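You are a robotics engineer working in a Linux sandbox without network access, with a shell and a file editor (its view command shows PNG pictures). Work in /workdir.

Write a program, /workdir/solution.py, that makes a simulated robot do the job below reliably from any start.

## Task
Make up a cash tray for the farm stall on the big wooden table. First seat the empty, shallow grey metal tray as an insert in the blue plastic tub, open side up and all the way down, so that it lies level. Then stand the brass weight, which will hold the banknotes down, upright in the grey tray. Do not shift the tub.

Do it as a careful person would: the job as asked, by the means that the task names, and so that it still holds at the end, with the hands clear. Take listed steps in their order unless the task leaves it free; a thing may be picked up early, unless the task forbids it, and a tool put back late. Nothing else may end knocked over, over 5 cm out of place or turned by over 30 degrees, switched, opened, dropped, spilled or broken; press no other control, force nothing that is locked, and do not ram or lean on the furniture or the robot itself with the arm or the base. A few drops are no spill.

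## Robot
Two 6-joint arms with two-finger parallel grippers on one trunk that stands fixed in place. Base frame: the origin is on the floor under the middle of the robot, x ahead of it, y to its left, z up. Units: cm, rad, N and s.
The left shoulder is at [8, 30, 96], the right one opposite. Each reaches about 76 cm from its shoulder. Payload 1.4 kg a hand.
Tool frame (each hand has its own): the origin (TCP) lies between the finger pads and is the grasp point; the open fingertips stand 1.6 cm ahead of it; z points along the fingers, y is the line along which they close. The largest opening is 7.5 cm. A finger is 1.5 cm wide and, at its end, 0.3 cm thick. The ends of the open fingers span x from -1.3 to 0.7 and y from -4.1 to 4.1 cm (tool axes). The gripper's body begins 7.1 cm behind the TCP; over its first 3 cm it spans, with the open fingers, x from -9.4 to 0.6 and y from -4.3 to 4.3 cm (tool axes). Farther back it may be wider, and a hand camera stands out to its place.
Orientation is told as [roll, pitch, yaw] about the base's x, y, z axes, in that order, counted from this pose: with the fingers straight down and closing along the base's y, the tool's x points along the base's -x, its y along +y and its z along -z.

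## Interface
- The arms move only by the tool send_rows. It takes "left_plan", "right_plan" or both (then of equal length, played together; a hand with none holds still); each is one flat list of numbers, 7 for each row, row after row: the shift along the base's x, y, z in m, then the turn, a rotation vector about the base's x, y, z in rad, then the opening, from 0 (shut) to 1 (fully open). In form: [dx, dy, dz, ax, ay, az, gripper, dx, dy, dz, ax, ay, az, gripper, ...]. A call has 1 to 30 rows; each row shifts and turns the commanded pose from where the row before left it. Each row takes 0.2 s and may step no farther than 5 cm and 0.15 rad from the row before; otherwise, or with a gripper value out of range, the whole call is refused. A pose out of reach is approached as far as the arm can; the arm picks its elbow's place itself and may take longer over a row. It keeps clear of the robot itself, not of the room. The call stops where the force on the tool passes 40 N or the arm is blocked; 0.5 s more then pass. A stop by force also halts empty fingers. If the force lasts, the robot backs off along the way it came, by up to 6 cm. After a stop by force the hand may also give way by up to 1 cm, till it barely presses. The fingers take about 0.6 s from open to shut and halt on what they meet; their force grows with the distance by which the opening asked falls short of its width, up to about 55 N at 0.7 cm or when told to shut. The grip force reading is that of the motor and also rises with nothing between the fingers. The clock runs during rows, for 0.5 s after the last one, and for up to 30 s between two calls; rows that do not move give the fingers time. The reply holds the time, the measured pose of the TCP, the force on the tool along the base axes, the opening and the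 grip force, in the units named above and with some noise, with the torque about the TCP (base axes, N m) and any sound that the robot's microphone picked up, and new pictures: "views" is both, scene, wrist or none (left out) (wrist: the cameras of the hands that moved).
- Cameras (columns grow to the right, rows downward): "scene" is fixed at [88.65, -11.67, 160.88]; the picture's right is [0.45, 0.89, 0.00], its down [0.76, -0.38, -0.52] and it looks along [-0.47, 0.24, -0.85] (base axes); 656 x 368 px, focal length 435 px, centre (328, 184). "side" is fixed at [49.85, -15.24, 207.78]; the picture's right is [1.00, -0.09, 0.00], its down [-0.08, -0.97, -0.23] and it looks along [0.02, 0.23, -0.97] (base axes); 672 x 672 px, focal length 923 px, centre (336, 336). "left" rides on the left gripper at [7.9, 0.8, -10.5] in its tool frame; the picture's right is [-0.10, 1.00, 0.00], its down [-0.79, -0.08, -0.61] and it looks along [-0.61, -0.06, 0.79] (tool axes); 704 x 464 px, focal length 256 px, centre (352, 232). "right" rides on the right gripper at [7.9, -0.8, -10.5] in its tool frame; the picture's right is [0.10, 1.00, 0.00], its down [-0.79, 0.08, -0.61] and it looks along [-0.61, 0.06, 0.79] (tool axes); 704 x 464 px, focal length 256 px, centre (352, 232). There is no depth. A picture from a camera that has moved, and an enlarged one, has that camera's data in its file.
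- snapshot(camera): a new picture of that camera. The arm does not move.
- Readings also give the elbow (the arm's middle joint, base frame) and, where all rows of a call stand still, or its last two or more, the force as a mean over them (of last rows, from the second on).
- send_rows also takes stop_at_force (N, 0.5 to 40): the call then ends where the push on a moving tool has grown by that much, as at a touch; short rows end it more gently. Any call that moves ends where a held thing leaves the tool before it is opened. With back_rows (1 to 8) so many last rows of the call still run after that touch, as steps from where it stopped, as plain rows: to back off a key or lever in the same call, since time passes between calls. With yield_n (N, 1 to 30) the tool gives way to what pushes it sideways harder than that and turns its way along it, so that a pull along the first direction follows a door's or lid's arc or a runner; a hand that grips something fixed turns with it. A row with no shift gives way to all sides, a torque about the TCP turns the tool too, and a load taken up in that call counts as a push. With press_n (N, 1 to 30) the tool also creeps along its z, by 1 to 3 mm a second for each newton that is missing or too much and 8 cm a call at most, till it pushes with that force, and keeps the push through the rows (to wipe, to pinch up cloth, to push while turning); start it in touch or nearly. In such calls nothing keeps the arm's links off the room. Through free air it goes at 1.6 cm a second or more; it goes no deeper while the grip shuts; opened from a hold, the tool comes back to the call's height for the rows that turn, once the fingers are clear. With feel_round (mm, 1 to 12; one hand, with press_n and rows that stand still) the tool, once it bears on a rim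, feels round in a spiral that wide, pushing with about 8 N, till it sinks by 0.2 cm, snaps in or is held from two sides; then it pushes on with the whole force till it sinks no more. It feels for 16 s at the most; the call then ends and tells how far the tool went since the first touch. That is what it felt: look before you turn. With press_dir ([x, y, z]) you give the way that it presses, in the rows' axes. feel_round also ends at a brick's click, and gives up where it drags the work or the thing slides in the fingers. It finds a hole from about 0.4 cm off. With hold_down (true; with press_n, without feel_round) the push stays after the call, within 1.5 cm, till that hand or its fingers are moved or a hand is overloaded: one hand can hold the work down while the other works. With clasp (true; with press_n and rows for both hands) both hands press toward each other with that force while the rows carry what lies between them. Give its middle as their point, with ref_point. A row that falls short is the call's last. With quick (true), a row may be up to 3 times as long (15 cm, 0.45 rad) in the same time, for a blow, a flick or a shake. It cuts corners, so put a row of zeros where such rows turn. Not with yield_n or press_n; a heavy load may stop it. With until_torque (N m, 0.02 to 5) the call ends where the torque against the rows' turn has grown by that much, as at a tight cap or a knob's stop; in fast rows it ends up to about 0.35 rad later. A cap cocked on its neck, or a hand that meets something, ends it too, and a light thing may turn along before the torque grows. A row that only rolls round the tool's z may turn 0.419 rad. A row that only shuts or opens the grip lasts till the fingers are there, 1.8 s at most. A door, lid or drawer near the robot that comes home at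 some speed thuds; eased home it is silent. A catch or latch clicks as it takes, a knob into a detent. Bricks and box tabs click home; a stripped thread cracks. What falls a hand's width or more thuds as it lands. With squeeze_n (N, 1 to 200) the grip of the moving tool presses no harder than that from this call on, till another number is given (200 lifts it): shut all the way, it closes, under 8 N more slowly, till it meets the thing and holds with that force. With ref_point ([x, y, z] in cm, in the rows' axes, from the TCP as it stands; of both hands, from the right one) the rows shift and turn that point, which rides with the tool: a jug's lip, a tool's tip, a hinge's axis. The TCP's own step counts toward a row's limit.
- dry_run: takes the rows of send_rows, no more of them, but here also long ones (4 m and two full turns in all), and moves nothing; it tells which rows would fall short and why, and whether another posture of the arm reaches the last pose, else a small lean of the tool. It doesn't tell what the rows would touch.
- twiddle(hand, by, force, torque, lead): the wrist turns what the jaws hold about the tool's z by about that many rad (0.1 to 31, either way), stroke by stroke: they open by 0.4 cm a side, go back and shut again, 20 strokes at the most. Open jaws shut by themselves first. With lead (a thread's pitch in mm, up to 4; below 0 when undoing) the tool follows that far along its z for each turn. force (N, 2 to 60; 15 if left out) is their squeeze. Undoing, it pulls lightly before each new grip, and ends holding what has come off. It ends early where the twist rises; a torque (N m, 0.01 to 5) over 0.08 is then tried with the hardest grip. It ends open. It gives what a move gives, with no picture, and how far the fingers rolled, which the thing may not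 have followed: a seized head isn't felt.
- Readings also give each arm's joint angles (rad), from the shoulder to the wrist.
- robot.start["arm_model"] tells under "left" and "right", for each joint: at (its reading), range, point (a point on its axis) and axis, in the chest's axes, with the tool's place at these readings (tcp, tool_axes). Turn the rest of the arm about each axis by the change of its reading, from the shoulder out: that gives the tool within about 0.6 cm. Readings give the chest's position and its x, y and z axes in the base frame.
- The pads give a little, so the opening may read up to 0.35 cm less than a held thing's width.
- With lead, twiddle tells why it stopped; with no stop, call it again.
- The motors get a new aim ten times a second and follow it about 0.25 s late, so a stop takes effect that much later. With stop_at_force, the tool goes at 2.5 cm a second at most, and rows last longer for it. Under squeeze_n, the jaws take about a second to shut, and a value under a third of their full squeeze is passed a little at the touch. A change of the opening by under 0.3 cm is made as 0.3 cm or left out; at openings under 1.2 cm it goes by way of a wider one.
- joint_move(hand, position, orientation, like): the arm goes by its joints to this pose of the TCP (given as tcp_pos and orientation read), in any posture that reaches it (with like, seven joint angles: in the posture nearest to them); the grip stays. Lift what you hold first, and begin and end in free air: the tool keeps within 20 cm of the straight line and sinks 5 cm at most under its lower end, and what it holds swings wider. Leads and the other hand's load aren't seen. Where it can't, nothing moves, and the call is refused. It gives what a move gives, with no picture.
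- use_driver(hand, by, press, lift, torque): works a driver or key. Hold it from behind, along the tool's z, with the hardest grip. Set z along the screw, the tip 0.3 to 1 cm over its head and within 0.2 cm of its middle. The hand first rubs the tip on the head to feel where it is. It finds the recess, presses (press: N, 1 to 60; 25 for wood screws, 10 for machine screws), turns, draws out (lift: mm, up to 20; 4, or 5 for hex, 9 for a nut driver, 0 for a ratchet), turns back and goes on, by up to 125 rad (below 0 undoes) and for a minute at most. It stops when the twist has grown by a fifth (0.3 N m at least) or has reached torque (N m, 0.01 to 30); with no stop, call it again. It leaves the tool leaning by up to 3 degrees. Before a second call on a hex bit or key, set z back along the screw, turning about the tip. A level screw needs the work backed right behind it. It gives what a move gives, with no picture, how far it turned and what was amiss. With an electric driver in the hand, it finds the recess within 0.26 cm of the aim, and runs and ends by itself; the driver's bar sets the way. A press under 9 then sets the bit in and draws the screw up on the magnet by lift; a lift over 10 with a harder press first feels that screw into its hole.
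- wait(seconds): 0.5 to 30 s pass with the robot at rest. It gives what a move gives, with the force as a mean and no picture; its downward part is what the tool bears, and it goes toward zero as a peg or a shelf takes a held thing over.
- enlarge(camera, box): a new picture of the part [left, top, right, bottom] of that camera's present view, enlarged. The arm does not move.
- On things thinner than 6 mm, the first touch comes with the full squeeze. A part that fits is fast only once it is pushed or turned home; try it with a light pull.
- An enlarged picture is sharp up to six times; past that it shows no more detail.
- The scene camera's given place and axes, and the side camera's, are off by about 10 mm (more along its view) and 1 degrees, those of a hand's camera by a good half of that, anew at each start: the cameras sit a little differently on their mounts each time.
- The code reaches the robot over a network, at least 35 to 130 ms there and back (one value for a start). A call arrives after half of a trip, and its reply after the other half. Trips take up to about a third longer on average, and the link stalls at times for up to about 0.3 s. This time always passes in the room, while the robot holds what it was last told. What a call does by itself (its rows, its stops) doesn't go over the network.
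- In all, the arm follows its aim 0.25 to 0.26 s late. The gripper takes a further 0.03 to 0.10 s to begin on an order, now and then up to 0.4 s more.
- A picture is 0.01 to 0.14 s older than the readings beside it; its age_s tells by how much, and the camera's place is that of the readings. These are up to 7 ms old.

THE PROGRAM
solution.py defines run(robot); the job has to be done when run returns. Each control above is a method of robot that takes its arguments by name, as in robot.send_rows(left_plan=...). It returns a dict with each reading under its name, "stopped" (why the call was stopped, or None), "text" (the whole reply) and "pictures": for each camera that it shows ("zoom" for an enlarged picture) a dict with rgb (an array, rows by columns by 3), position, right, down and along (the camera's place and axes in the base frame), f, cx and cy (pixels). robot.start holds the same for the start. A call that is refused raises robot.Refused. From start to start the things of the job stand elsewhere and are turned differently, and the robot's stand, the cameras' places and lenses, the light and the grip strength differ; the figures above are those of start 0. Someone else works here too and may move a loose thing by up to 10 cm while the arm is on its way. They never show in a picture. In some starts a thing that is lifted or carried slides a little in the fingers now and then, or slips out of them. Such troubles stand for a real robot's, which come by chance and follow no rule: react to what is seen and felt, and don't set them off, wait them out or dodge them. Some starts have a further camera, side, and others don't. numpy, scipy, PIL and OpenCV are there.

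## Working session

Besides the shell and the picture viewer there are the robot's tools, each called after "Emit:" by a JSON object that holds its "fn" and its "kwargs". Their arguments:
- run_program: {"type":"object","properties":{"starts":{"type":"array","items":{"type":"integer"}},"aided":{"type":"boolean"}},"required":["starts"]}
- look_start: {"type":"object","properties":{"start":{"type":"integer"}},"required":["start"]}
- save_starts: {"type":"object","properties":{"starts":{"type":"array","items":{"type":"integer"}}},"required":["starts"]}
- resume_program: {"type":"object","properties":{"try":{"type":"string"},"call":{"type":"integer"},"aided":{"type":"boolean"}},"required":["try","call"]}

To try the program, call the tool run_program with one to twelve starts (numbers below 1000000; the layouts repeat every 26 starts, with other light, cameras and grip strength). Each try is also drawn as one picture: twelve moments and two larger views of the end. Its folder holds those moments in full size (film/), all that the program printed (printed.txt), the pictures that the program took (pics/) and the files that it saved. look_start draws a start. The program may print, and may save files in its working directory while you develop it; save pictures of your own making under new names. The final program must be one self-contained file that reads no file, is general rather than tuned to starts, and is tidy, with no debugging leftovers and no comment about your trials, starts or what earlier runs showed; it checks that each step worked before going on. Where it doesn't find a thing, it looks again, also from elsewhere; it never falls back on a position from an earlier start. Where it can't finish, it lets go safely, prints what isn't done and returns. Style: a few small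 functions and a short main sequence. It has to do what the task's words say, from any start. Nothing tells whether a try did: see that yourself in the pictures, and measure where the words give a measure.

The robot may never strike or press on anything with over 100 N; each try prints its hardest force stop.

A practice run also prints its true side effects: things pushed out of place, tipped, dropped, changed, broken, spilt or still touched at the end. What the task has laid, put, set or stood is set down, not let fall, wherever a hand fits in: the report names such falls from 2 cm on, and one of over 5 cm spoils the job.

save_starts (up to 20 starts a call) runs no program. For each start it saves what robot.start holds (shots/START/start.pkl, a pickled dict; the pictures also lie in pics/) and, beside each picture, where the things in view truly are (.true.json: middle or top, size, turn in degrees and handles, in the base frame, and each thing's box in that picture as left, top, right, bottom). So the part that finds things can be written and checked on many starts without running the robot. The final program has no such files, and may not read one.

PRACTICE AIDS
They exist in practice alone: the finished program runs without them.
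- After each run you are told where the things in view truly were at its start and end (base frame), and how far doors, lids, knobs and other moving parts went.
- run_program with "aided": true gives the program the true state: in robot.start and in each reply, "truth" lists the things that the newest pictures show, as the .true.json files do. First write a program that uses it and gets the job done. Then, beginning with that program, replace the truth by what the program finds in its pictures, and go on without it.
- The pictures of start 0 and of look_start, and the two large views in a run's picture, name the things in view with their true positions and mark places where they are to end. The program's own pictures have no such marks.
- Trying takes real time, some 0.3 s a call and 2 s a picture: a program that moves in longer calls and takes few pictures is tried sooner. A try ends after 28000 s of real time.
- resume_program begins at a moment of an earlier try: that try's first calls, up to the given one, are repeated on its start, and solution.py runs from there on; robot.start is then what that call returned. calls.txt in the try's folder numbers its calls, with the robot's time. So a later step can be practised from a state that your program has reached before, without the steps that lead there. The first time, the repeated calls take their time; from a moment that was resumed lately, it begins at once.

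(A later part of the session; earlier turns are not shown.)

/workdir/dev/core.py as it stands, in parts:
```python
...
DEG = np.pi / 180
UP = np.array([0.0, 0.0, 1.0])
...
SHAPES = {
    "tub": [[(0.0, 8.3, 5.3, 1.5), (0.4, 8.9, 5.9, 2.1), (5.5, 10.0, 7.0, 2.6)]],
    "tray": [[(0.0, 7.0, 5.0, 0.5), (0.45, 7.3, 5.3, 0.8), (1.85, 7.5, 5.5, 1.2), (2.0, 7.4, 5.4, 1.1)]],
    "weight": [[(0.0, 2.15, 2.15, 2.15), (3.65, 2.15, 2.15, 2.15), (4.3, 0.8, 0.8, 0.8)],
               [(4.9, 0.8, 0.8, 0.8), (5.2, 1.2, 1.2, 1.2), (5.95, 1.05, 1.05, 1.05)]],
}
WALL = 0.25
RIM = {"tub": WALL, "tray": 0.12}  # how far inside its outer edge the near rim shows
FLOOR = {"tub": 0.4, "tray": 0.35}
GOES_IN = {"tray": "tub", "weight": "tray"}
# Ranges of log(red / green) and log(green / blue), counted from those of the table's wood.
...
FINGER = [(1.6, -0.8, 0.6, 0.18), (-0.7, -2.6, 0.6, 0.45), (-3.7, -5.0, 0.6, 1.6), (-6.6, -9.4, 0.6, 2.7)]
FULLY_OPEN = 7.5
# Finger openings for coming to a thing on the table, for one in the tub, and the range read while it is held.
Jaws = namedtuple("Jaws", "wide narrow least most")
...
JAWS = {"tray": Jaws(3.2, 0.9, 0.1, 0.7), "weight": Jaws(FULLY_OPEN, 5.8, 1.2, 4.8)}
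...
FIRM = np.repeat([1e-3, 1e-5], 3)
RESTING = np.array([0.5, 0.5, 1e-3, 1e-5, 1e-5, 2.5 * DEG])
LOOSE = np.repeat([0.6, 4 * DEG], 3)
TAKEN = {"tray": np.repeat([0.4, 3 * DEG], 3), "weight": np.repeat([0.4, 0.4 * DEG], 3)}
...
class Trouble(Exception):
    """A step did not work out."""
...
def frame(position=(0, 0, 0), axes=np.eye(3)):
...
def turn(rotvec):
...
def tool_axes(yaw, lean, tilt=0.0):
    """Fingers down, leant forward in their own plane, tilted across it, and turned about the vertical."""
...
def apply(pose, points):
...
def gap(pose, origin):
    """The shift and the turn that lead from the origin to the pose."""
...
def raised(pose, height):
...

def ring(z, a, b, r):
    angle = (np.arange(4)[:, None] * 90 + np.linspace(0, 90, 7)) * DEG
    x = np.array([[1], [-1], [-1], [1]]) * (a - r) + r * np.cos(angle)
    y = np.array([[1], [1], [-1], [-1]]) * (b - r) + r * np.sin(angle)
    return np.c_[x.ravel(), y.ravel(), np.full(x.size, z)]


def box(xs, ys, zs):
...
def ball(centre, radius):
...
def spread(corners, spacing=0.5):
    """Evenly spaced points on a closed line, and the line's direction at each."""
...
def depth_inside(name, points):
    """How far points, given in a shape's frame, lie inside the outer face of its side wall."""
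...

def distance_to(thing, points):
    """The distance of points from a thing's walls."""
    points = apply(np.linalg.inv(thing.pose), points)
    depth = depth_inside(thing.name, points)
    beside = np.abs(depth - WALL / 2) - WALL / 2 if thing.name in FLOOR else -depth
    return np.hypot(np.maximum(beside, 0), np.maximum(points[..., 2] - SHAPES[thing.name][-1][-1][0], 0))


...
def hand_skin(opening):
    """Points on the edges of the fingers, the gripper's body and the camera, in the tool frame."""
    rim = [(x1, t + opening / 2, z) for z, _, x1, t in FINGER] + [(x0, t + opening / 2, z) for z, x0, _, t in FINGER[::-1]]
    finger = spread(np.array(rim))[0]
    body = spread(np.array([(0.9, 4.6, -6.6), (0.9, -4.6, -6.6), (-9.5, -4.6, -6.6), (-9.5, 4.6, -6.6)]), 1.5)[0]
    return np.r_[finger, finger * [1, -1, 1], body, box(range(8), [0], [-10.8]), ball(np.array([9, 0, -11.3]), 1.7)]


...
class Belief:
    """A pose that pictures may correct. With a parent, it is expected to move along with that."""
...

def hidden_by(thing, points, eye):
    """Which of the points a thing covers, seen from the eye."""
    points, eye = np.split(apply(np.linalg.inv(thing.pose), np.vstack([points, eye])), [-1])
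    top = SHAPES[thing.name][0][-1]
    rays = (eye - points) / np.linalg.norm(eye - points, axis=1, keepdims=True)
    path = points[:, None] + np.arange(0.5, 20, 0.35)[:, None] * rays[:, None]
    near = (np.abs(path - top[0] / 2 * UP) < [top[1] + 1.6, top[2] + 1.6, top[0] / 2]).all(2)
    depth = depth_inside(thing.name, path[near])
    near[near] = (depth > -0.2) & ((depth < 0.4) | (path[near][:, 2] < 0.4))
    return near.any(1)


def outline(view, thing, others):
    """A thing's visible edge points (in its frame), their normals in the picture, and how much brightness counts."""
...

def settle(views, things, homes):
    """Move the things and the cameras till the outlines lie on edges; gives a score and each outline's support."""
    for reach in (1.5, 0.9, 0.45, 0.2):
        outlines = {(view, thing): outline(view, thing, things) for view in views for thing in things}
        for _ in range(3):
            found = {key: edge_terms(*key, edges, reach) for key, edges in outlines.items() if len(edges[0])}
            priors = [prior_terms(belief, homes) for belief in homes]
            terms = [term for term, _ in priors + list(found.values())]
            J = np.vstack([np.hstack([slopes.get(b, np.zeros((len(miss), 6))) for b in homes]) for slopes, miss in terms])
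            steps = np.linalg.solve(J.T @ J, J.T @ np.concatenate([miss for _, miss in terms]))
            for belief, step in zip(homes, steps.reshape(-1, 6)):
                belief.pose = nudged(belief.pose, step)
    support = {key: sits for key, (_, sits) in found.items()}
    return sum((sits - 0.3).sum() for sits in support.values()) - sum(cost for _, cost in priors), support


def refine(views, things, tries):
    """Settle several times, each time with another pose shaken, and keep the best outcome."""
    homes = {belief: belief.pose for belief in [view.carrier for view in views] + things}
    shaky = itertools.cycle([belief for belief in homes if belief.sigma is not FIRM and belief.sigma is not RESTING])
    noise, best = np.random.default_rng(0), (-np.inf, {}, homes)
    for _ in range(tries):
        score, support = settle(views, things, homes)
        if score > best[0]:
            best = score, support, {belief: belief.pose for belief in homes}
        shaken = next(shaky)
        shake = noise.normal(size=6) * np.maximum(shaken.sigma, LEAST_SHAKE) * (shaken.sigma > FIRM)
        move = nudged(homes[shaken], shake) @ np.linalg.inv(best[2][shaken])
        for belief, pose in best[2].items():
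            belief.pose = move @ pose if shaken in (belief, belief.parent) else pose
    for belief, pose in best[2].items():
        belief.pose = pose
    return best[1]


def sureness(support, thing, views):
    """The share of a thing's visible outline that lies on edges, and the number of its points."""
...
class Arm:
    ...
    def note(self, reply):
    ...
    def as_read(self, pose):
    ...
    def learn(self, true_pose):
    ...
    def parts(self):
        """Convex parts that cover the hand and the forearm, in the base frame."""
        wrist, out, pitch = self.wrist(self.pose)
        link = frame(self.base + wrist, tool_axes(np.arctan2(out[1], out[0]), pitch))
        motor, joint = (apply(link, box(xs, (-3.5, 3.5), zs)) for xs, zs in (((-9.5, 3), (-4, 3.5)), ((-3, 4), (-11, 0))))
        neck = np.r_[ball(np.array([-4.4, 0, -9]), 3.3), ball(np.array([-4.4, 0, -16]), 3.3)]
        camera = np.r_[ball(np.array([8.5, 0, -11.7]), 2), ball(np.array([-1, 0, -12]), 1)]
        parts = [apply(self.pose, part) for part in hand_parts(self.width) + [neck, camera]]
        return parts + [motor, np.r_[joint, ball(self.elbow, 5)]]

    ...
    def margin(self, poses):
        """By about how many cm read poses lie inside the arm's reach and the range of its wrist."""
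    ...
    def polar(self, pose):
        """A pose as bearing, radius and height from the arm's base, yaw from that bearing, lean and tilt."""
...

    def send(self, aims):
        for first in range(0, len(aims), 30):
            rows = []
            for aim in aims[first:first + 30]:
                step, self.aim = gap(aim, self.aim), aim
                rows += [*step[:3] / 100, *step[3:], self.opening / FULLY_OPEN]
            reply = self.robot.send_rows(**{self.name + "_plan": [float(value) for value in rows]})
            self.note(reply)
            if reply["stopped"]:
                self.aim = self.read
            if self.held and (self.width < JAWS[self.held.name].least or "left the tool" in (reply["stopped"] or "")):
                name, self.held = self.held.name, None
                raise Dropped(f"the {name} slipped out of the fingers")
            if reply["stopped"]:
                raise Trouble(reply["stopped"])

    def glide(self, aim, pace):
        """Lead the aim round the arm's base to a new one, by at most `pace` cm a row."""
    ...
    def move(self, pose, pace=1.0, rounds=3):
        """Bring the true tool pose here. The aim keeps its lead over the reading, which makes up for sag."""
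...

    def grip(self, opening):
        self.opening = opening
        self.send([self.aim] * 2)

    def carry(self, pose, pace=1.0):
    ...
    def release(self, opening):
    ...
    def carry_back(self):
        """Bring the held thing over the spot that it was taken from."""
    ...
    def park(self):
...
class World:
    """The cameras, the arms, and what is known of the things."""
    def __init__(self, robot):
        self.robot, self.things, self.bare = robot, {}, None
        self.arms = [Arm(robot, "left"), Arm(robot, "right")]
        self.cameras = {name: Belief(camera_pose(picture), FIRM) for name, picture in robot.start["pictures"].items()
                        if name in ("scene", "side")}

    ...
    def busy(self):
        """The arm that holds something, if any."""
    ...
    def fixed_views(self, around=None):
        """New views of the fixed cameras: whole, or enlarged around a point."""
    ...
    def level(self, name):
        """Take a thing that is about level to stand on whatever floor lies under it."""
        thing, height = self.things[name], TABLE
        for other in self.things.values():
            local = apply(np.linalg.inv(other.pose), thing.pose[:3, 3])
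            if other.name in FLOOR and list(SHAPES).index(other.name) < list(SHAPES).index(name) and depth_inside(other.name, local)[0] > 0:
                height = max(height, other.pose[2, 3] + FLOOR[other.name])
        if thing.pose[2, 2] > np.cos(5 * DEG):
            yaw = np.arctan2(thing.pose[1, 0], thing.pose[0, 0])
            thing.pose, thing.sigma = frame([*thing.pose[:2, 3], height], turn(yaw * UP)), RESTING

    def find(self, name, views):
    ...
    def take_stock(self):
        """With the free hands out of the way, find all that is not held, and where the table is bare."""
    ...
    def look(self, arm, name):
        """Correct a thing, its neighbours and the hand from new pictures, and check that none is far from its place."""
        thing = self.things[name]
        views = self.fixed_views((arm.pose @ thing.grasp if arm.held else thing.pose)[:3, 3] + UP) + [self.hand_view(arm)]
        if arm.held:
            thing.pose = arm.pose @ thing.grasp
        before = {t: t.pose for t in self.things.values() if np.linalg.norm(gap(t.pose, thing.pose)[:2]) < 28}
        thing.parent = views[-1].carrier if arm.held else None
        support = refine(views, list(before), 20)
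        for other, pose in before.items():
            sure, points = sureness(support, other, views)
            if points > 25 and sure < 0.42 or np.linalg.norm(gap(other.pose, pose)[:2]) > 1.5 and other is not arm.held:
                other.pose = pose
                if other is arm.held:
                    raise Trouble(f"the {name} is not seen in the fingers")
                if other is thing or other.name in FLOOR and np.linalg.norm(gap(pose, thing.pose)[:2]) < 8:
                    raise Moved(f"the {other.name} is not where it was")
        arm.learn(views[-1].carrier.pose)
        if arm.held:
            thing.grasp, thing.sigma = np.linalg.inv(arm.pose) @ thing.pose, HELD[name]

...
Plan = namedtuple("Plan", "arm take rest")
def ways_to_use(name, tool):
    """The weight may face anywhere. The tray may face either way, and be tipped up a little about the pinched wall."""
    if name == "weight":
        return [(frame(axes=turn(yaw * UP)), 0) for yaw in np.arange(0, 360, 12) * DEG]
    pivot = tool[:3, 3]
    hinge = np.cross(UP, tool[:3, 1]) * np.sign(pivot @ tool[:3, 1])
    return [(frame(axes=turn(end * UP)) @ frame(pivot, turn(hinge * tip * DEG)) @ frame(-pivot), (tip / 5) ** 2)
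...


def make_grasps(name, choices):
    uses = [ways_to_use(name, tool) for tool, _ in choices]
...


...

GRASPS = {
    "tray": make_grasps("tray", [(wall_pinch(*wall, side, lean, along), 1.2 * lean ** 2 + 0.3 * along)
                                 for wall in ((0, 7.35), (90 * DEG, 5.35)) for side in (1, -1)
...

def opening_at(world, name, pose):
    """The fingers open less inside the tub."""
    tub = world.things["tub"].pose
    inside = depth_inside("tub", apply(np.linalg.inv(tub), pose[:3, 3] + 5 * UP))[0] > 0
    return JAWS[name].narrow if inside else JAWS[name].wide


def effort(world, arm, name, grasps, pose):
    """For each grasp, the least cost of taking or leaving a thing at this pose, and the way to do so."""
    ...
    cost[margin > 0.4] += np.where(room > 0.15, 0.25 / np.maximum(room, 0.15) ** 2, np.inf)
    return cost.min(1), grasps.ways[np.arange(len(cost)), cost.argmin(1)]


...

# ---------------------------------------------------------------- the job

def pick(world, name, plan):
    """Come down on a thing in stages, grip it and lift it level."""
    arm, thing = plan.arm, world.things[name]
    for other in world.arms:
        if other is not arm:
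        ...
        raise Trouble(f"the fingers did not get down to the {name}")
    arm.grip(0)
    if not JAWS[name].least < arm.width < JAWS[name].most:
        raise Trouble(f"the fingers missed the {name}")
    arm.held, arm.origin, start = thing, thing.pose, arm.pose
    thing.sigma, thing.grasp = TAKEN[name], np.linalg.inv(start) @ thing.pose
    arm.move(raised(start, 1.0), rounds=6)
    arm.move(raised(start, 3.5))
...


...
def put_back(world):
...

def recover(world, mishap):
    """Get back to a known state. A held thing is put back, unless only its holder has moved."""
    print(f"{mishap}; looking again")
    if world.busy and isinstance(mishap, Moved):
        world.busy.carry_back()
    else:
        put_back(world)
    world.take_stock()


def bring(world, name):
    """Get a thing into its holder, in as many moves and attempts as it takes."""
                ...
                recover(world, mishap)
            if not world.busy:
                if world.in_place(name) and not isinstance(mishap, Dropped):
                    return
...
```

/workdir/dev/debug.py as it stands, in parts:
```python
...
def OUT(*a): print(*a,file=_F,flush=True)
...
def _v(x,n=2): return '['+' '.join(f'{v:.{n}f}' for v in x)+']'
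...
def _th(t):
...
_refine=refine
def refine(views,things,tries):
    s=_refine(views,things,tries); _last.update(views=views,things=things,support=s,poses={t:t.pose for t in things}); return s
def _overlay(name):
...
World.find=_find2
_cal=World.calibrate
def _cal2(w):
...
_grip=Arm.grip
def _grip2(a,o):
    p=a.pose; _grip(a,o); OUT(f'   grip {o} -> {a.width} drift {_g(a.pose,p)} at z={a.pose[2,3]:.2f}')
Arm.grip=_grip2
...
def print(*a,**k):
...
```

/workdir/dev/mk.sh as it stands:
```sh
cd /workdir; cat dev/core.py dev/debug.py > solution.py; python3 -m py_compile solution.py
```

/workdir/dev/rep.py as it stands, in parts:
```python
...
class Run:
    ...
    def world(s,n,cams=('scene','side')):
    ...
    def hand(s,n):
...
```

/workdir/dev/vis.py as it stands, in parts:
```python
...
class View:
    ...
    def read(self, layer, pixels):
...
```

```bash
cd /workdir; python - <<'E'
s=open('dev/core.py').read()
def rep(a,b):
    global s
    assert s.count(a)==1,a
    s=s.replace(a,b)
rep('''WALL = 0.25
''','''KNOB = np.array([0.0, 0.0, 5.55])
WALL = 0.25
''')
rep('''FULLY_OPEN = 7.5
''','''CAMERA = np.array([8.5, 0.0, -11.5])
FULLY_OPEN = 7.5
''')
rep('''    rim = [(x1, t + opening / 2, z) for z, _, x1, t in FINGER] + [(x0, t + opening / 2, z) for z, x0, _, t in FINGER[::-1]]
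    finger = spread(np.array(rim))[0]
''','''    z, back, front, thick = np.transpose(FINGER)
    y = opening / 2 + 1.2 * thick + 0.05
    finger = spread(np.r_[np.c_[front, y, z], np.c_[back, y, z][::-1]])[0]
''')
rep("box(range(8), [0], [-10.8]), ball(np.array([9, 0, -11.3]), 1.7)]","box(range(8), [0], [-11.2]), ball(CAMERA, 2.1)]")
rep("np.r_[ball(np.array([8.5, 0, -11.7]), 2), ball(np.array([-1, 0, -12]), 1)]","np.r_[ball(CAMERA, 2.1), ball(np.array([-1, 0, -12]), 1)]")
rep('''def ring(z, a, b, r):''','''def lying(pose):
    return pose[2, 2] < 0.5


def ring(z, a, b, r):''')
rep('''def hidden_by(thing''','''def postures(name, pose):
    """The ways in which a thing that seems to stand at this pose may have come to rest after a fall."""
    level = [turn(yaw * UP)[:, 0] for yaw in np.arange(0, 360, 30 if name == "weight" else 90) * DEG]
    if name == "weight":
        return [pose] + [pose @ frame(2.15 * UP, turn(90 * DEG * axis)) @ frame(-2.5 * UP) for axis in level]
    return [pose] + [pose @ frame(height * UP, turn(angle * DEG * axis)) for axis in level for height, angle in ((1.5, 14), (3, 28))]


def hidden_by(thing''')
rep('''    def send(self, aims):''','''    def send(self, aims, **options):''')
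rep('''[float(value) for value in rows]})''','''[float(value) for value in rows]}, **options)''')
rep('''    def grip(self, opening):
        self.opening = opening
        self.send([self.aim] * 2)
''','''    def grip(self, opening, squeeze=200):
        self.opening = opening
        self.send([self.aim] * 2, squeeze_n=squeeze)
''')
rep('''        self.robot, self.things, self.bare = robot, {}, None
''','''        self.robot, self.things, self.bare = robot, {}, None
        self.snags = []  # where a hand's camera was when a move went wrong
''')
rep('''            local = apply(np.linalg.inv(other.pose), thing.pose[:3, 3])
            if other.name in FLOOR and list(SHAPES).index(other.name) < list(SHAPES).index(name) and depth_inside(other.name, local)[0] > 0:
                height = max(height, other.pose[2, 3] + FLOOR[other.name])
        if thing.pose[2, 2] > np.cos(5 * DEG):
            yaw = np.arctan2(thing.pose[1, 0], thing.pose[0, 0])
            thing.pose, thing.sigma = frame([*thing.pose[:2, 3], height], turn(yaw * UP)), RESTING
''','''            if ORDER.index(other.name) < ORDER.index(name) and over(other, thing.pose):
                height = max(height, other.pose[2, 3] + FLOOR[other.name])
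        (x, y, _), axis = thing.pose[:3, 3], thing.pose[:3, 2]
        if axis[2] > np.cos(5 * DEG):
            yaw = np.arctan2(thing.pose[1, 0], thing.pose[0, 0])
            thing.pose, thing.sigma = frame([x, y, height], turn(yaw * UP)), RESTING
        elif name == "weight" and lying(thing.pose):
            axes = turn(np.arctan2(axis[1], axis[0]) * UP) @ turn([0, 90 * DEG, 0])
            thing.pose, thing.sigma = frame([x, y, height + 2.15], axes), RESTING

    def examine(self, name):
        """Tell from enlarged views whether a thing stands, leans or lies."""
        thing, holders = self.things[name], [Belief(self.things[other].pose, FIRM, other) for other in ORDER[:ORDER.index(name)]]
        views, found = self.fixed_views(thing.pose[:3, 3] + UP), []
        for pose in postures(name, thing.pose):
            trial = Belief(pose, np.array([1, 1, 0.7, *[DEG if name == "weight" else 5 * DEG] * 2, 8 * DEG]), name)
            sure = sureness(refine(views, [trial], 3, holders), trial, views)[0]
            found.append((sure + 0.05 * (pose is thing.pose), trial.pose))
        thing.pose, thing.sigma = max(found, key=itemgetter(0))[1], LOOSE
        self.level(name)
''')
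rep('''"""Take a thing that is about level to stand on whatever floor lies under it."""''','''"""Take a thing that stands about level, or a lying weight, to rest on whatever floor is under it."""''')
rep('''GOES_IN = {''','''ORDER = list(SHAPES)
GOES_IN = {''')
rep('''def distance_to(thing, points):''','''def over(holder, pose):
    """Whether a pose lies within a holder's rim, seen from above."""
    return depth_inside(holder.name, apply(np.linalg.inv(holder.pose), pose[:3, 3] + 6 * UP))[0] > 0


def distance_to(thing, points):''')
rep('''def settle(views, things, homes):''','''def settle(views, things, homes, screens):''')
rep("outline(view, thing, things) for view","outline(view, thing, things + screens) for view")
rep('''def refine(views, things, tries):
    """Settle several times, each time with another pose shaken, and keep the best outcome."""''','''def refine(views, things, tries, screens=()):
    """Settle several times, each time with another pose shaken, and keep the best outcome. Screens only hide things."""''')
rep("settle(views, things, homes)\n","settle(views, things, homes, list(screens))\n")
rep('''            if points > 25 and sure < 0.42 or np.linalg.norm(gap(other.pose, pose)[:2]) > 1.5 and other is not arm.held:
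''','''            shift = gap(np.linalg.inv(hand.pose) @ other.pose, other.grasp)[:3] if other is arm.held else gap(other.pose, pose)[:2]
            if points > 25 and sure < 0.42 or np.linalg.norm(shift) > 1.5:
''')
rep('''        thing.parent = views[-1].carrier if arm.held else None
''','''        hand = views[-1].carrier
        thing.parent = hand if arm.held else None
''')
rep("        arm.learn(views[-1].carrier.pose)\n","        arm.learn(hand.pose)\n")
rep('''def make_grasps(name, choices):''','''def make_grasps(name, choices):''')
rep('''GRASPS = {
''','''def knob_pinch(lean):
    """A grasp of the lying weight's knob with the fingertips, leant by this much toward its top."""
    axes = turn([0, -90 * DEG, 0]) @ tool_axes(0 if lean > -25 * DEG else np.pi, lean if lean > -25 * DEG else -lean)
    return frame(KNOB - 0.9 * axes[:, 2], axes)


GRASPS = {
''')
rep('''def opening_at(world, name, pose):
    """The fingers open less inside the tub."""
    tub = world.things["tub"].pose
    inside = depth_inside("tub", apply(np.linalg.inv(tub), pose[:3, 3] + 5 * UP))[0] > 0
    return JAWS[name].narrow if inside else JAWS[name].wide
''','''def opening_at(world, name, pose):
    """The fingers open less inside the tub, and for the knob of a lying weight."""
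    return JAWS[name].narrow if over(world.things["tub"], pose) or lying(pose) else JAWS[name].wide
''')
rep('''    return cost.min(1), grasps.ways''','''    for snag in world.snags:
        cost += 3 * (np.linalg.norm(apply(tools, CAMERA[None])[..., 0, :2] - snag, axis=-1) < 3.5)
    return cost.min(1), grasps.ways''')
rep('''def pick(world, name, plan):
    """Come down on a thing in stages, grip it and lift it level."""
    arm, thing''','''def seize(world, name, plan, squeeze=200):
    """Come down on a thing in stages and grip it."""
    arm, thing''')
rep("    arm.grip(0)\n","    arm.grip(0, squeeze)\n")
rep('''    arm.held, arm.origin, start = thing, thing.pose, arm.pose
    thing.sigma, thing.grasp = TAKEN[name], np.linalg.inv(start) @ thing.pose
''','''    arm.held, arm.origin = thing, thing.pose
    thing.sigma, thing.grasp = TAKEN[name], np.linalg.inv(arm.pose) @ thing.pose


def stand_up(world):
    """Pinch the lying weight lightly by its knob and lift that, so that it swings upright, and set it on its foot."""
    plan, pose = plan_standing_up(world), world.things["weight"].pose
    seize(world, "weight", plan, squeeze=7)
    arm, start = plan.arm, plan.arm.pose
    for back, up, rounds in ((0.3, 1.0, 4), (1.3, 2.6, 3), (3.3, 4.4, 5), (3.3, 3.4, 3)):
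        arm.move(frame(up * UP - back * pose[:3, 2]) @ start, rounds=rounds)
    arm.glide(raised(arm.read, -0.3), pace=0.7)
    arm.release(JAWS["weight"].narrow)
    world.take_stock()
    world.examine("weight")


def pick(world, name, plan):
    """Grip a thing and lift it level."""
    seize(world, name, plan)
    arm, start = plan.arm, plan.arm.pose
''')
rep('''# ---------------------------------------------------------------- the job
''','''def plan_standing_up(world):
    """The best grasp of the lying weight's knob."""
    options = []
    for arm in world.arms:
        costs, ways = effort(world, arm, "weight", KNOB_GRASPS, world.things["weight"].pose)
        options += [(cost, Plan(arm, way @ tool, None)) for cost, way, tool in zip(costs, ways, KNOB_GRASPS.tools)]
    cost, plan = min(options, key=itemgetter(0))
    if cost == np.inf:
        raise Trouble("no grasp takes the lying weight")
    return plan


# ---------------------------------------------------------------- the job
''')
rep('''def opening_at(''','''KNOB_GRASPS = make_grasps("knob", [(knob_pinch(lean), 0.3 * abs(lean)) for lean in np.array([-50, -42, -34, 0, 10, 20, 28]) * DEG])


def opening_at(''')
rep('''    pivot = tool[:3, 3]
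''','''    if name == "knob":
        return [(frame(axes=turn(roll * DEG * UP)), (roll / 20) ** 2) for roll in range(-20, 21, 5)]
    pivot = tool[:3, 3]
''')
rep('''def recover(world, mishap):''','''def recover(world, name, mishap):''')
rep('''    if world.busy and isinstance(mishap, Moved):
        world.busy.carry_back()
    else:
        put_back(world)
    world.take_stock()
''','''    if not isinstance(mishap, (Moved, Dropped)):
        world.snags += [apply(arm.pose, CAMERA)[0, :2] for arm in world.arms]
    if world.busy and isinstance(mishap, Moved):
        world.busy.carry_back()
    else:
        put_back(world)
    world.take_stock()
    if not world.busy:
        world.examine(name)
''')
rep("recover(world, mishap)\n","recover(world, name, mishap)\n")
rep('''            if not world.busy:
                if world.in_place''','''            if name == "weight" and lying(world.things[name].pose):
                mishap = None
                stand_up(world)
                continue
            if not world.busy:
                if world.in_place''')
open('dev/core.py','w').write(s)
s=open('dev/debug.py').read()
rep('''def refine(views,things,tries):
    s=_refine(views,things,tries);''','''def refine(views,things,*a):
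    s=_refine(views,things,*a);''')
rep('''def _grip2(a,o):
    p=a.pose; _grip(a,o);''','''def _grip2(a,o,*x):
    p=a.pose; _grip(a,o,*x);''')
rep('''_cal=World.calibrate''','''_exa=World.examine
def _exa2(w,name):
    t0=time.process_time(); _exa(w,name); t=w.things[name]; OUT('EXAMINE call',len(_LOG),_th(t),'axis',_v(t.pose[:3,2]),f'cpu {time.process_time()-t0:.1f}')
World.examine=_exa2
_psu=plan_standing_up
def plan_standing_up(w):
    p=_psu(w); T=w.things['weight'].pose@p.take; a=p.arm
    OUT(f"PLAN standup {a.name} r={a.polar(T)[1]:.1f} yaw,lean,tilt={_v(a.polar(T)[3:]/DEG,0)} m={a.margin(a.as_read(T)):.1f}"); return p
_cal=World.calibrate''')
open('dev/debug.py','w').write(s)
E
cat > dev/t.py <<'E'
from rep import *
r=Run('runs/011_start36')
w,arm,name=r.world(19)
print(w.things['weight'].pose[:3,3])
for cams in (('scene','side'),('scene',)):
    w,arm,name=r.world(19,cams); t0=time.time()
    w.examine('weight'); t=w.things['weight']; print(t.pose[:3,3]+2.95*t.pose[:3,2],t.pose[:3,2],time.time()-t0)
    p=plan_standing_up(w); T=t.pose@p.take; print(p.arm.name,p.arm.polar(T)[1],p.arm.polar(T)[3:]/DEG,p.arm.margin(T),T[:3,3])
# coverage
w.snags=[]
for x in (50,56,62,68):
  for y in (-40,-25,-10,-20):
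    row=''
    for yaw in range(0,360,15):
        t.pose=frame([x,y,82.15],turn(yaw*DEG*UP)@turn([0,90*DEG,0]))@frame(-2.5*UP)
        try: row+=plan_standing_up(w).arm.name[0]
        except Trouble: row+='.'
    print(x,y,row)
E
python dev/t.py; grep -i "weight" runs/011_start36/pics/*.true.json 2>/dev/null | head -2
```

```text
[ 49.87102812 -10.08067756  80.        ]
[ 48.91670621 -10.05362712  82.15      ] [-9.62038227e-01 -2.72914729e-01  2.22044605e-16] 1.0120584964752197
right 44.27291808226723 [-9.71880983 34.          0.        ] 17.666941480672214 [ 45.93123836 -10.9005562   82.89613382]
[48.84633982 -9.93340557 82.15      ] [-9.37689315e-01 -3.47474818e-01  2.22044605e-16] 0.5899562835693359
right 44.229769403233504 [-5.09084156e+00  3.40000000e+01 -1.27222187e-14] 17.81818261560654 [ 45.93643331 -11.01171501  82.89613382]
50 -40 rrrrrrrrrrrrrrrrrrrrrrrr
50 -25 rrrrrrrrrrrrrrrrrrrrrrrr
50 -10 rrrrrrrrrrrrrrrrrrrrrrrr
50 -20 rrrrrrrrrrrrrrrrrrrrrrrr
56 -40 rrrrrrrrrrrrrrrrrrrrrrrr
56 -25 rrrrrrrrrrrrrrrrrrrrrrrr
56 -10 rrrrrrrlrrrrrrrrrrrrrrrr
56 -20 rrrrrrrrrrrrrrrrrrrrrrrr
62 -40 .rrrrrrrrrrrrrrrrrrrrr..
62 -25 ..rrrrrrrrrrrrrrrrrrrrrr
62 -10 .....rrllrrrrrrrrrrrrr..
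62 -20 ...rrrrrrrrrrrrrrrrrrrrr
68 -40 .......rrrrrrrrrr.......
68 -25 ........rrrrrrrrrr......
68 -10 ........llrrrrrrrr......
68 -20 ........rrrrrrrrrr......
```

```bash
cd /workdir; python - <<'E'
s=open('dev/core.py').read()
def rep(a,b):
    global s
    assert s.count(a)==1,a
    s=s.replace(a,b)
rep('''def knob_pinch(lean):
    """A grasp of the lying weight's knob with the fingertips, leant by this much toward its top."""
    axes = turn([0, -90 * DEG, 0]) @ tool_axes(0 if lean > -25 * DEG else np.pi, lean if lean > -25 * DEG else -lean)
''','''def knob_pinch(yaw, lean):
    """A fingertip grasp of the lying weight's knob; the yaw counts from where its top points."""
    axes = turn([0, -90 * DEG, 0]) @ tool_axes(yaw, lean)
''')
rep('''KNOB_GRASPS = make_grasps("knob", [(knob_pinch(lean), 0.3 * abs(lean)) for lean in np.array([-50, -42, -34, 0, 10, 20, 28]) * DEG])
''','''KNOB_GRASPS = make_grasps("knob", [(knob_pinch(yaw, lean * DEG), ((lean - best) / 25) ** 2)
                                   for yaw, least, best in ((0, 0, 10), (np.pi, 36, 42)) for lean in range(least, 50, 6)])
''')
open('dev/core.py','w').write(s)
E
cat > dev/resume.py <<'E'

def _unpack(r):
    r=dict(r)
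    if r.get('pictures'): r['pictures']={k:dict(p,rgb=cv2.imdecode(p['rgb'],1)) for k,p in r['pictures'].items()}
    return r
def _run(robot):
    st,log,looks=pickle.load(open('/workdir/runs/011_start36/log.pkl','rb'))
    robot.start=_unpack(st); w=World(robot); S=looks[18][1]
    w.cameras={n:Belief(p,FIRM) for n,p in S['cams'].items()}
    r=robot.wait(seconds=0.5)
    for A,d in zip(w.arms,S['arms']):
        A.__dict__.update({k:d[k] for k in('shift','twist','seen_at','mount','given_mount')}); A.note(r); A.aim=A.read; A.opening=A.width
    w.take_stock(); w.examine('weight')
    bring(w,'weight')
    for a in w.arms: a.park()
E
cat dev/core.py dev/debug.py dev/resume.py > solution.py; python -m py_compile solution.py
```

```text
(no output)
```

Emit:
{"fn": "resume_program", "kwargs": {"try": "runs/011_start36", "call": 174, "aided": true}}

```text
start 36: the program ran to its end; ended at 367 s after 130 calls; force stops 0; side effects: none; picture: runs/012_start36/film.png
truly, at the start (base frame, cm): nut catch tray middle [58.5, 30.0, 81.0], turned 142.0 degrees; blue tray top [57.9, 6.8, 80.4], turned 24.0 degrees; 500 gram weight middle [53.0, -8.4, 83.0], turned -8.0 degrees; plastic tub middle [57.9, 6.8, 82.7], turned 24.0 degrees
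truly, at the end (base frame, cm): nut catch tray middle [58.7, 7.5, 81.4], turned 113.0 degrees; blue tray top [58.0, 7.1, 80.4], turned 23.0 degrees; 500 gram weight middle [56.3, 6.3, 83.8], turned -18.0 degrees
the weight is not where it was; looking again
```

```bash
cd /workdir; ls; ls runs | tail -20; cat runs/012_start36/out.txt | head -100
```

```text
__pycache__
dev
lay.py
m.png
m2.png
pics
runs
shots
solution.py
start0
009_start7
010_start0
010_start11
010_start12
010_start2
010_start3
010_start7
011_start26
011_start27
011_start28
011_start29
011_start30
011_start31
011_start32
011_start33
011_start34
011_start35
011_start36
011_start37
012_start36
FIND call 3 tub [58.55 6.92 80.00] yaw 23.6 tilt 0.0 | err [0.55 -0.18 0.00] yaw 0.6 T tilt None
FIND call 3 tray [59.34 7.44 80.40] yaw 23.5 tilt 0.0 | err [0.64 -0.06 0.00] yaw 0.5 T tilt 0
FIND call 3 weight [49.85 -10.08 80.00] yaw 0.0 tilt 0.0 | err [1.65 -0.28 0.75] yaw 72.0 T tilt 90
EXAMINE call 5 weight [51.74 -9.02 82.15] yaw -160.7 tilt 90.0 | err [0.75 -0.19 -0.05] yaw -88.7 T tilt 90 axis [-0.94 -0.33 0.00] cpu 1.2
PLAN standup right r=44.2 yaw,lean,tilt=[-6 42 0] m=19.8
   move right z=91.0 calls 1 err [-0.53 -0.19 -0.08][-0.1 0.6 0.3] lead [0.53 0.19 0.08][0.1 -0.6 -0.3] m 16.9
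   move right z=90.3 calls 2 err [0.20 0.07 0.17][0.1 -0.4 -0.0] lead [-0.05 0.03 -0.42][-0.2 0.7 -0.2] m 17.1
 LOOK 0 call 11 t=218.3 cpu 3.0 right tub:0.83/0.89/0.80 tray:0.76/0.52/0.73 weight:0.71/0.68/0.70 hand+[0.28 -0.12 -0.03][-1.1 0.2 0.2] w=5.8
      tray [59.25 7.46 80.40] yaw 23.5 tilt 0.0 | err [0.55 -0.04 0.00] yaw 0.5 T tilt 0
      weight [51.72 -9.06 82.15] yaw -161.5 tilt 90.0 | err [0.72 -0.20 -0.05] yaw -89.5 T tilt 90
   move right z=87.3 calls 2 err [-0.07 -0.08 -0.08][-0.2 0.1 -0.2] lead [-0.10 0.17 -0.46][0.0 0.5 0.2] m 18.9
 LOOK 1 call 16 t=223.7 cpu 2.9 right tub:0.83/0.89/0.80 tray:0.76/0.52/0.49 weight:0.72/0.64/0.63 hand+[-0.04 -0.07 -0.01][-0.0 0.2 -0.0] w=5.8
      tray [59.25 7.45 80.40] yaw 23.5 tilt 0.0 | err [0.55 -0.05 0.00] yaw 0.5 T tilt 0
      weight [51.73 -9.09 82.15] yaw -160.0 tilt 90.0 | err [0.73 -0.21 -0.05] yaw -88.0 T tilt 90
   move right z=82.8 calls 1 err [0.07 0.12 0.03][0.1 -0.1 0.3] lead [-0.17 0.05 -0.48][-0.2 0.4 -0.1] m 20.2
 LOOK 2 call 20 t=228.5 cpu 2.7 right tub:0.83/0.89/0.70 tray:0.76/0.52/0.00 weight:0.72/0.65/0.77 hand+[-0.09 -0.10 -0.01][0.2 0.1 -0.1] w=5.8
      tray [59.25 7.45 80.40] yaw 23.5 tilt 0.0 | err [0.55 -0.05 0.00] yaw 0.5 T tilt 0
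      weight [51.74 -9.09 82.15] yaw -160.8 tilt 90.0 | err [0.74 -0.21 -0.05] yaw -88.8 T tilt 90
   move right z=82.8 calls 0 err [-0.04 0.02 0.02][0.3 -0.0 0.1] lead [-0.15 0.05 -0.50][-0.2 0.4 -0.1] m 20.2
   grip 0 -> 2.56 drift [-0.11 -0.10 -0.25][-0.2 0.1 -0.1] at z=82.59
   move right z=83.6 calls 4 err [-0.09 -0.13 0.02][-0.2 0.4 -0.2] lead [1.41 0.82 1.96][1.9 -4.1 0.1] m 19.5
   move right z=85.2 calls 3 err [0.28 0.09 0.30][0.1 -0.3 -0.0] lead [0.75 0.46 1.42][1.4 -2.5 0.5] m 18.0
   move right z=87.0 calls 3 err [0.07 0.02 -0.15][-0.1 0.3 0.3] lead [2.32 0.95 2.78][2.6 -6.2 -0.3] m 15.3
   move right z=86.0 calls 2 err [0.10 0.08 0.04][0.3 -0.6 -0.1] lead [1.82 0.63 2.03][1.9 -4.8 -0.6] m 16.0
   grip 5.8 -> 5.84 drift [0.00 0.00 -0.01][0.0 0.0 0.0] at z=85.97
   move right z=87.5 calls 2 err [0.18 0.13 0.22][0.2 -0.2 0.1] lead [0.21 0.11 0.81][0.4 -0.8 -0.2] m 15.6
   move right z=93.5 calls 1 err [0.03 -0.05 -0.03][0.2 -0.2 0.0] lead [0.18 0.16 0.84][0.2 -0.6 -0.2] m 13.2
   move right z=100.0 calls 2 err [-0.11 0.12 0.01][0.2 0.3 -0.1] lead [-0.14 0.00 0.02][0.2 -0.2 0.2] m 8.7
FIND call 42 tub [58.55 6.92 80.00] yaw 23.6 tilt 0.0 | err [0.55 -0.18 0.00] yaw 0.6 T tilt None
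FIND call 42 tray [59.34 7.45 80.40] yaw 23.5 tilt 0.0 | err [0.64 -0.05 0.00] yaw 0.5 T tilt 0
FIND call 42 weight [49.80 -9.29 80.00] yaw -0.0 tilt 0.0 | err [0.60 -0.19 -0.05] yaw 22.0 T tilt 0
EXAMINE call 44 weight [49.83 -9.28 80.00] yaw -0.3 tilt 0.0 | err [0.63 -0.18 -0.05] yaw 21.7 T tilt 0 axis [0.00 0.00 1.00] cpu 1.2
PLAN weight call 44 left tcp [0.0 0.0 2.4] r=58.9 yaw,lean,tilt=[18 40 0] m=6.9 -> rest [-0.0 0.0 0.3] tip 0 cpu 0.1
   move left z=91.0 calls 1 err [-0.06 0.20 0.81][-0.7 -0.7 0.1] lead [0.06 -0.20 -0.81][0.7 0.7 -0.1] m 4.5
   move left z=89.9 calls 2 err [0.06 -0.05 0.15][-0.0 -0.2 0.1] lead [0.03 -0.11 -1.25][0.6 0.9 -0.3] m 4.7
 LOOK 3 call 50 t=267.7 cpu 2.7 left tub:0.82/0.90/0.77 tray:0.74/0.53/0.69 weight:0.09/0.00/0.14 hand+[0.06 -0.02 -0.03][0.0 0.0 0.1] w=7.5
      tray [59.26 7.45 80.40] yaw 23.6 tilt 0.0 | err [0.56 -0.05 0.00] yaw 0.6 T tilt 0
      weight [49.83 -9.28 80.00] yaw -0.3 tilt 0.0 | err [-6.47 -0.58 -0.05] yaw 26.7 T tilt 0
PRINT the weight is not where it was; looking again
   move left z=91.0 calls 1 err [-0.19 0.23 -0.86][0.5 0.4 -0.1] lead [0.16 -0.32 -0.34][0.1 0.5 -0.3] m 4.4
   move left z=100.0 calls 2 err [-0.02 0.06 -0.06][-0.2 0.4 -0.0] lead [-0.19 -0.37 -0.43][-0.8 0.4 -0.4] m 9.1
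FIND call 55 tub [58.53 6.94 80.00] yaw 23.6 tilt 0.0 | err [0.53 -0.16 0.00] yaw 0.6 T tilt None
FIND call 55 tray [59.34 7.44 80.40] yaw 23.6 tilt 0.0 | err [0.64 -0.06 0.00] yaw 0.6 T tilt 0
FIND call 55 weight [57.05 -8.81 80.00] yaw -0.0 tilt 0.0 | err [0.75 -0.11 -0.05] yaw 27.0 T tilt 0
EXAMINE call 57 weight [57.00 -8.76 80.00] yaw 4.2 tilt 0.0 | err [0.70 -0.06 -0.05] yaw 31.2 T tilt 0 axis [0.00 0.00 1.00] cpu 1.3
PLAN weight call 57 right tcp [0.0 0.0 2.4] r=55.3 yaw,lean,tilt=[-6 50 0] m=12.4 -> rest [-3.0 0.0 0.3] tip 0 cpu 0.1
   move right z=91.0 calls 1 err [-0.41 -0.42 -0.01][0.1 0.4 0.6] lead [0.36 0.29 0.03][0.1 -0.3 -0.3] m 10.5
   move right z=89.9 calls 1 err [0.12 -0.08 0.10][0.2 0.1 -0.2] lead [0.24 0.37 -0.07][-0.0 -0.3 -0.1] m 10.4
 LOOK 4 call 62 t=287.0 cpu 2.7 right tub:0.75/0.88/0.81 tray:0.73/0.57/0.74 weight:0.73/0.70/0.71 hand+[-0.05 0.13 -0.07][0.0 -0.2 0.1] w=7.5
      tray [59.26 7.43 80.40] yaw 23.6 tilt 0.0 | err [0.56 -0.07 0.00] yaw 0.6 T tilt 0
      weight [56.97 -8.77 80.00] yaw 4.2 tilt 0.0 | err [0.67 -0.07 -0.05] yaw 31.2 T tilt 0
   move right z=86.9 calls 3 err [0.01 0.02 -0.20][-0.1 -0.1 0.0] lead [-0.20 -0.02 -0.27][-0.3 0.5 0.2] m 11.6
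 LOOK 5 call 68 t=293.0 cpu 2.8 right tub:0.78/0.88/0.74 tray:0.72/0.59/0.20 weight:0.76/0.68/0.70 hand+[-0.11 0.07 0.02][-0.0 0.0 0.0] w=7.5
      tray [59.25 7.41 80.40] yaw 23.4 tilt 0.0 | err [0.55 -0.09 0.00] yaw 0.4 T tilt 0
      weight [56.98 -8.79 80.00] yaw 4.3 tilt 0.0 | err [0.68 -0.09 -0.05] yaw 31.3 T tilt 0
   move right z=82.4 calls 2 err [-0.11 0.03 -0.13][-0.1 0.3 0.2] lead [-0.04 -0.13 -0.54][0.0 0.4 0.0] m 12.3
 LOOK 6 call 73 t=298.4 cpu 2.5 right tub:0.77/0.88/0.77 tray:0.73/0.59/0.00 weight:0.77/0.67/0.72 hand+[-0.21 0.02 -0.02][-0.4 0.1 0.4] w=7.5
      tray [59.25 7.41 80.40] yaw 23.4 tilt 0.0 | err [0.55 -0.09 0.00] yaw 0.4 T tilt 0
      weight [56.97 -8.80 80.00] yaw 4.3 tilt 0.0 | err [0.67 -0.10 -0.05] yaw 31.3 T tilt 0
   move right z=82.4 calls 1 err [0.01 -0.02 -0.06][-0.0 -0.3 0.2] lead [-0.04 -0.13 -0.48][0.0 0.6 -0.2] m 12.3
   grip 0 -> 4.18 drift [0.01 -0.03 -0.01][0.2 0.2 0.1] at z=82.33
   move right z=83.3 calls 6 err [-0.45 -0.29 -0.70][-0.8 1.5 0.0] lead [2.46 1.04 4.58][3.2 -7.8 -0.2] m 11.9
   move right z=85.8 calls 2 err [0.00 0.01 -0.06][-0.1 -0.0 0.0] lead [2.35 1.01 5.10][3.3 -7.7 -0.1] m 11.2
 LOOK 7 call 86 t=311.6 cpu 2.7 right tub:0.80/0.88/0.76 tray:0.75/0.53/0.00 weight:0.57/0.63/0.66 hand+[-0.01 -0.09 -0.10][-0.1 0.2 -0.1] w=4.18
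      tray [59.26 7.44 80.40] yaw 23.6 tilt 0.0 | err [0.56 -0.06 0.00] yaw 0.6 T tilt 0
      weight [56.92 -8.92 83.33] yaw 4.2 tilt 0.3 | err [0.63 -0.11 0.08] yaw 31.2 T tilt 1
      grasp [0.05 -0.02 -0.06][0.2 -0.1 0.3]
   move right z=90.3 calls 3 err [-0.01 0.01 0.22][0.1 0.0 -0.1] lead [1.72 0.79 4.39][3.0 -6.8 -0.2] m 10.1
 LOOK 8 call 92 t=317.7 cpu 2.7 right tub:0.83/0.87/0.81 tray:0.75/0.49/0.73 weight:0.57/0.63/0.59 hand+[0.03 0.00 -0.19][0.0 0.3 0.1] w=4.18
      tray [59.23 7.45 80.40] yaw 23.7 tilt 0.0 | err [0.53 -0.05 0.00] yaw 0.7 T tilt 0
      weight [56.87 -8.81 88.03] yaw 4.3 tilt 0.3 | err [0.69 -0.02 0.08] yaw 31.3 T tilt 1
      grasp [0.16 -0.01 -0.05][0.2 -0.1 0.3]
PLAN weight call 92 right tcp [0.2 -0.0 2.4] r=55.3 yaw,lean,tilt=[-6 50 0] m=10.5 -> rest [-3.0 0.0 0.3] tip 0 cpu 0.1 r=62.3 yaw,lean,tilt=[-12 50 0] m=5.2
   move right z=90.4 calls 3 err [-0.11 0.04 -0.19][-0.1 0.4 0.0] lead [1.74 0.96 3.69][3.9 -5.6 -0.8] m 3.4
 LOOK 9 call 98 t=324.7 cpu 3.1 right tub:0.82/0.91/0.80 tray:0.63/0.81/0.76 weight:0.43/0.65/0.65 hand+[-0.19 0.03 -0.26][0.4 0.6 0.2] w=4.18
      tray [59.28 7.37 80.40] yaw 23.7 tilt 0.0 | err [0.58 -0.13 0.00] yaw 0.7 T tilt 0
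      weight [56.09 6.27 87.57] yaw 12.0 tilt 1.0 | err [0.54 -0.25 0.02] yaw 31.0 T tilt 0
      grasp [0.23 0.03 -0.06][0.2 -0.1 0.3]
   move right z=88.7 calls 3 err [-0.06 0.00 -0.26][-0.2 -0.1 0.2] lead [1.70 1.03 3.70][3.9 -5.4 -0.8] m 3.8
 LOOK 10 call 104 t=331.0 cpu 3.0 right tub:0.82/0.90/0.80 tray:0.62/0.82/0.71 weight:0.40/0.61/0.67 hand+[0.01 0.03 -0.02][-0.0 -0.0 -0.1] w=4.08
      tray [59.28 7.36 80.40] yaw 23.7 tilt 0.0 | err [0.58 -0.14 0.00] yaw 0.7 T tilt 0
      weight [56.14 6.01 85.75] yaw 11.7 tilt 0.3 | err [0.63 -0.18 0.00] yaw 29.7 T tilt 3
      grasp [0.61 0.13 0.26][0.2 -0.1 0.3]
   move right z=86.4 calls 3 err [0.15 0.09 0.19][0.5 -0.4 -0.0] lead [1.57 0.98 3.21][3.8 -5.1 -0.8] m 4.0
 LOOK 11 call 110 t=337.1 cpu 3.1 right tub:0.81/0.91/0.81 tray:0.63/0.81/0.69 weight:0.40/0.58/0.59 hand+[-0.03 0.07 -0.06][-0.1 -0.2 -0.1] w=4.08
      tray [59.28 7.36 80.40] yaw 23.7 tilt 0.0 | err [0.58 -0.14 0.00] yaw 0.7 T tilt 0
      weight [56.65 6.32 83.89] yaw 11.6 tilt 0.7 | err [0.62 -0.09 -0.06] yaw 29.6 T tilt 3
      grasp [0.66 0.13 0.25][0.2 -0.1 0.3]
   move right z=84.6 calls 3 err [0.03 0.08 -0.15][0.2 0.2 0.1] lead [1.94 1.12 3.89][4.1 -5.5 -0.5] m 4.0
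 LOOK 12 call 116 t=343.0 cpu 2.7 right tub:0.81/0.92/0.74 tray:0.65/0.79/0.00 weight:0.34/0.53/0.65 hand+[-0.07 -0.04 -0.07][0.1 0.1 0.0] w=4.08
      tray [59.28 7.37 80.40] yaw 23.7 tilt 0.0 | err [0.58 -0.13 0.00] yaw 0.7 T tilt 0
      weight [56.44 6.20 81.72] yaw 11.8 tilt 0.4 | err [0.56 -0.11 -0.03] yaw 29.8 T tilt 2
      grasp [0.68 0.13 0.26][0.2 -0.1 0.3]
   move right z=83.6 calls 3 err [0.17 0.06 0.01][0.2 -0.3 -0.1] lead [1.61 1.10 3.41][3.6 -5.4 -0.5] m 4.4
   grip 5.8 -> 5.78 drift [-0.01 0.02 0.00][0.0 0.0 0.0] at z=83.37
   move right z=84.9 calls 2 err [0.04 0.05 -0.10][0.0 0.0 0.0] lead [0.11 0.08 1.12][0.5 -0.4 -0.1] m 4.2
   move right z=90.9 calls 1 err [-0.03 -0.04 -0.37][-0.3 0.3 0.0] lead [0.14 0.12 1.49][0.8 -0.7 -0.1] m 2.8
 LOOK 13 call 127 t=355.5 cpu 3.3 right tub:0.81/0.93/0.84 tray:0.68/0.79/0.64 weight:0.61/0.67/0.73 hand+[0.06 0.06 0.08][0.0 0.0 0.0] w=5.78
      tray [59.28 7.39 80.40] yaw 23.5 tilt 0.0 | err [0.58 -0.11 0.00] yaw 0.5 T tilt 0
      weight [56.79 6.19 80.83] yaw 11.6 tilt 0.7 | err [0.46 -0.13 -0.02] yaw 29.6 T tilt 0
```

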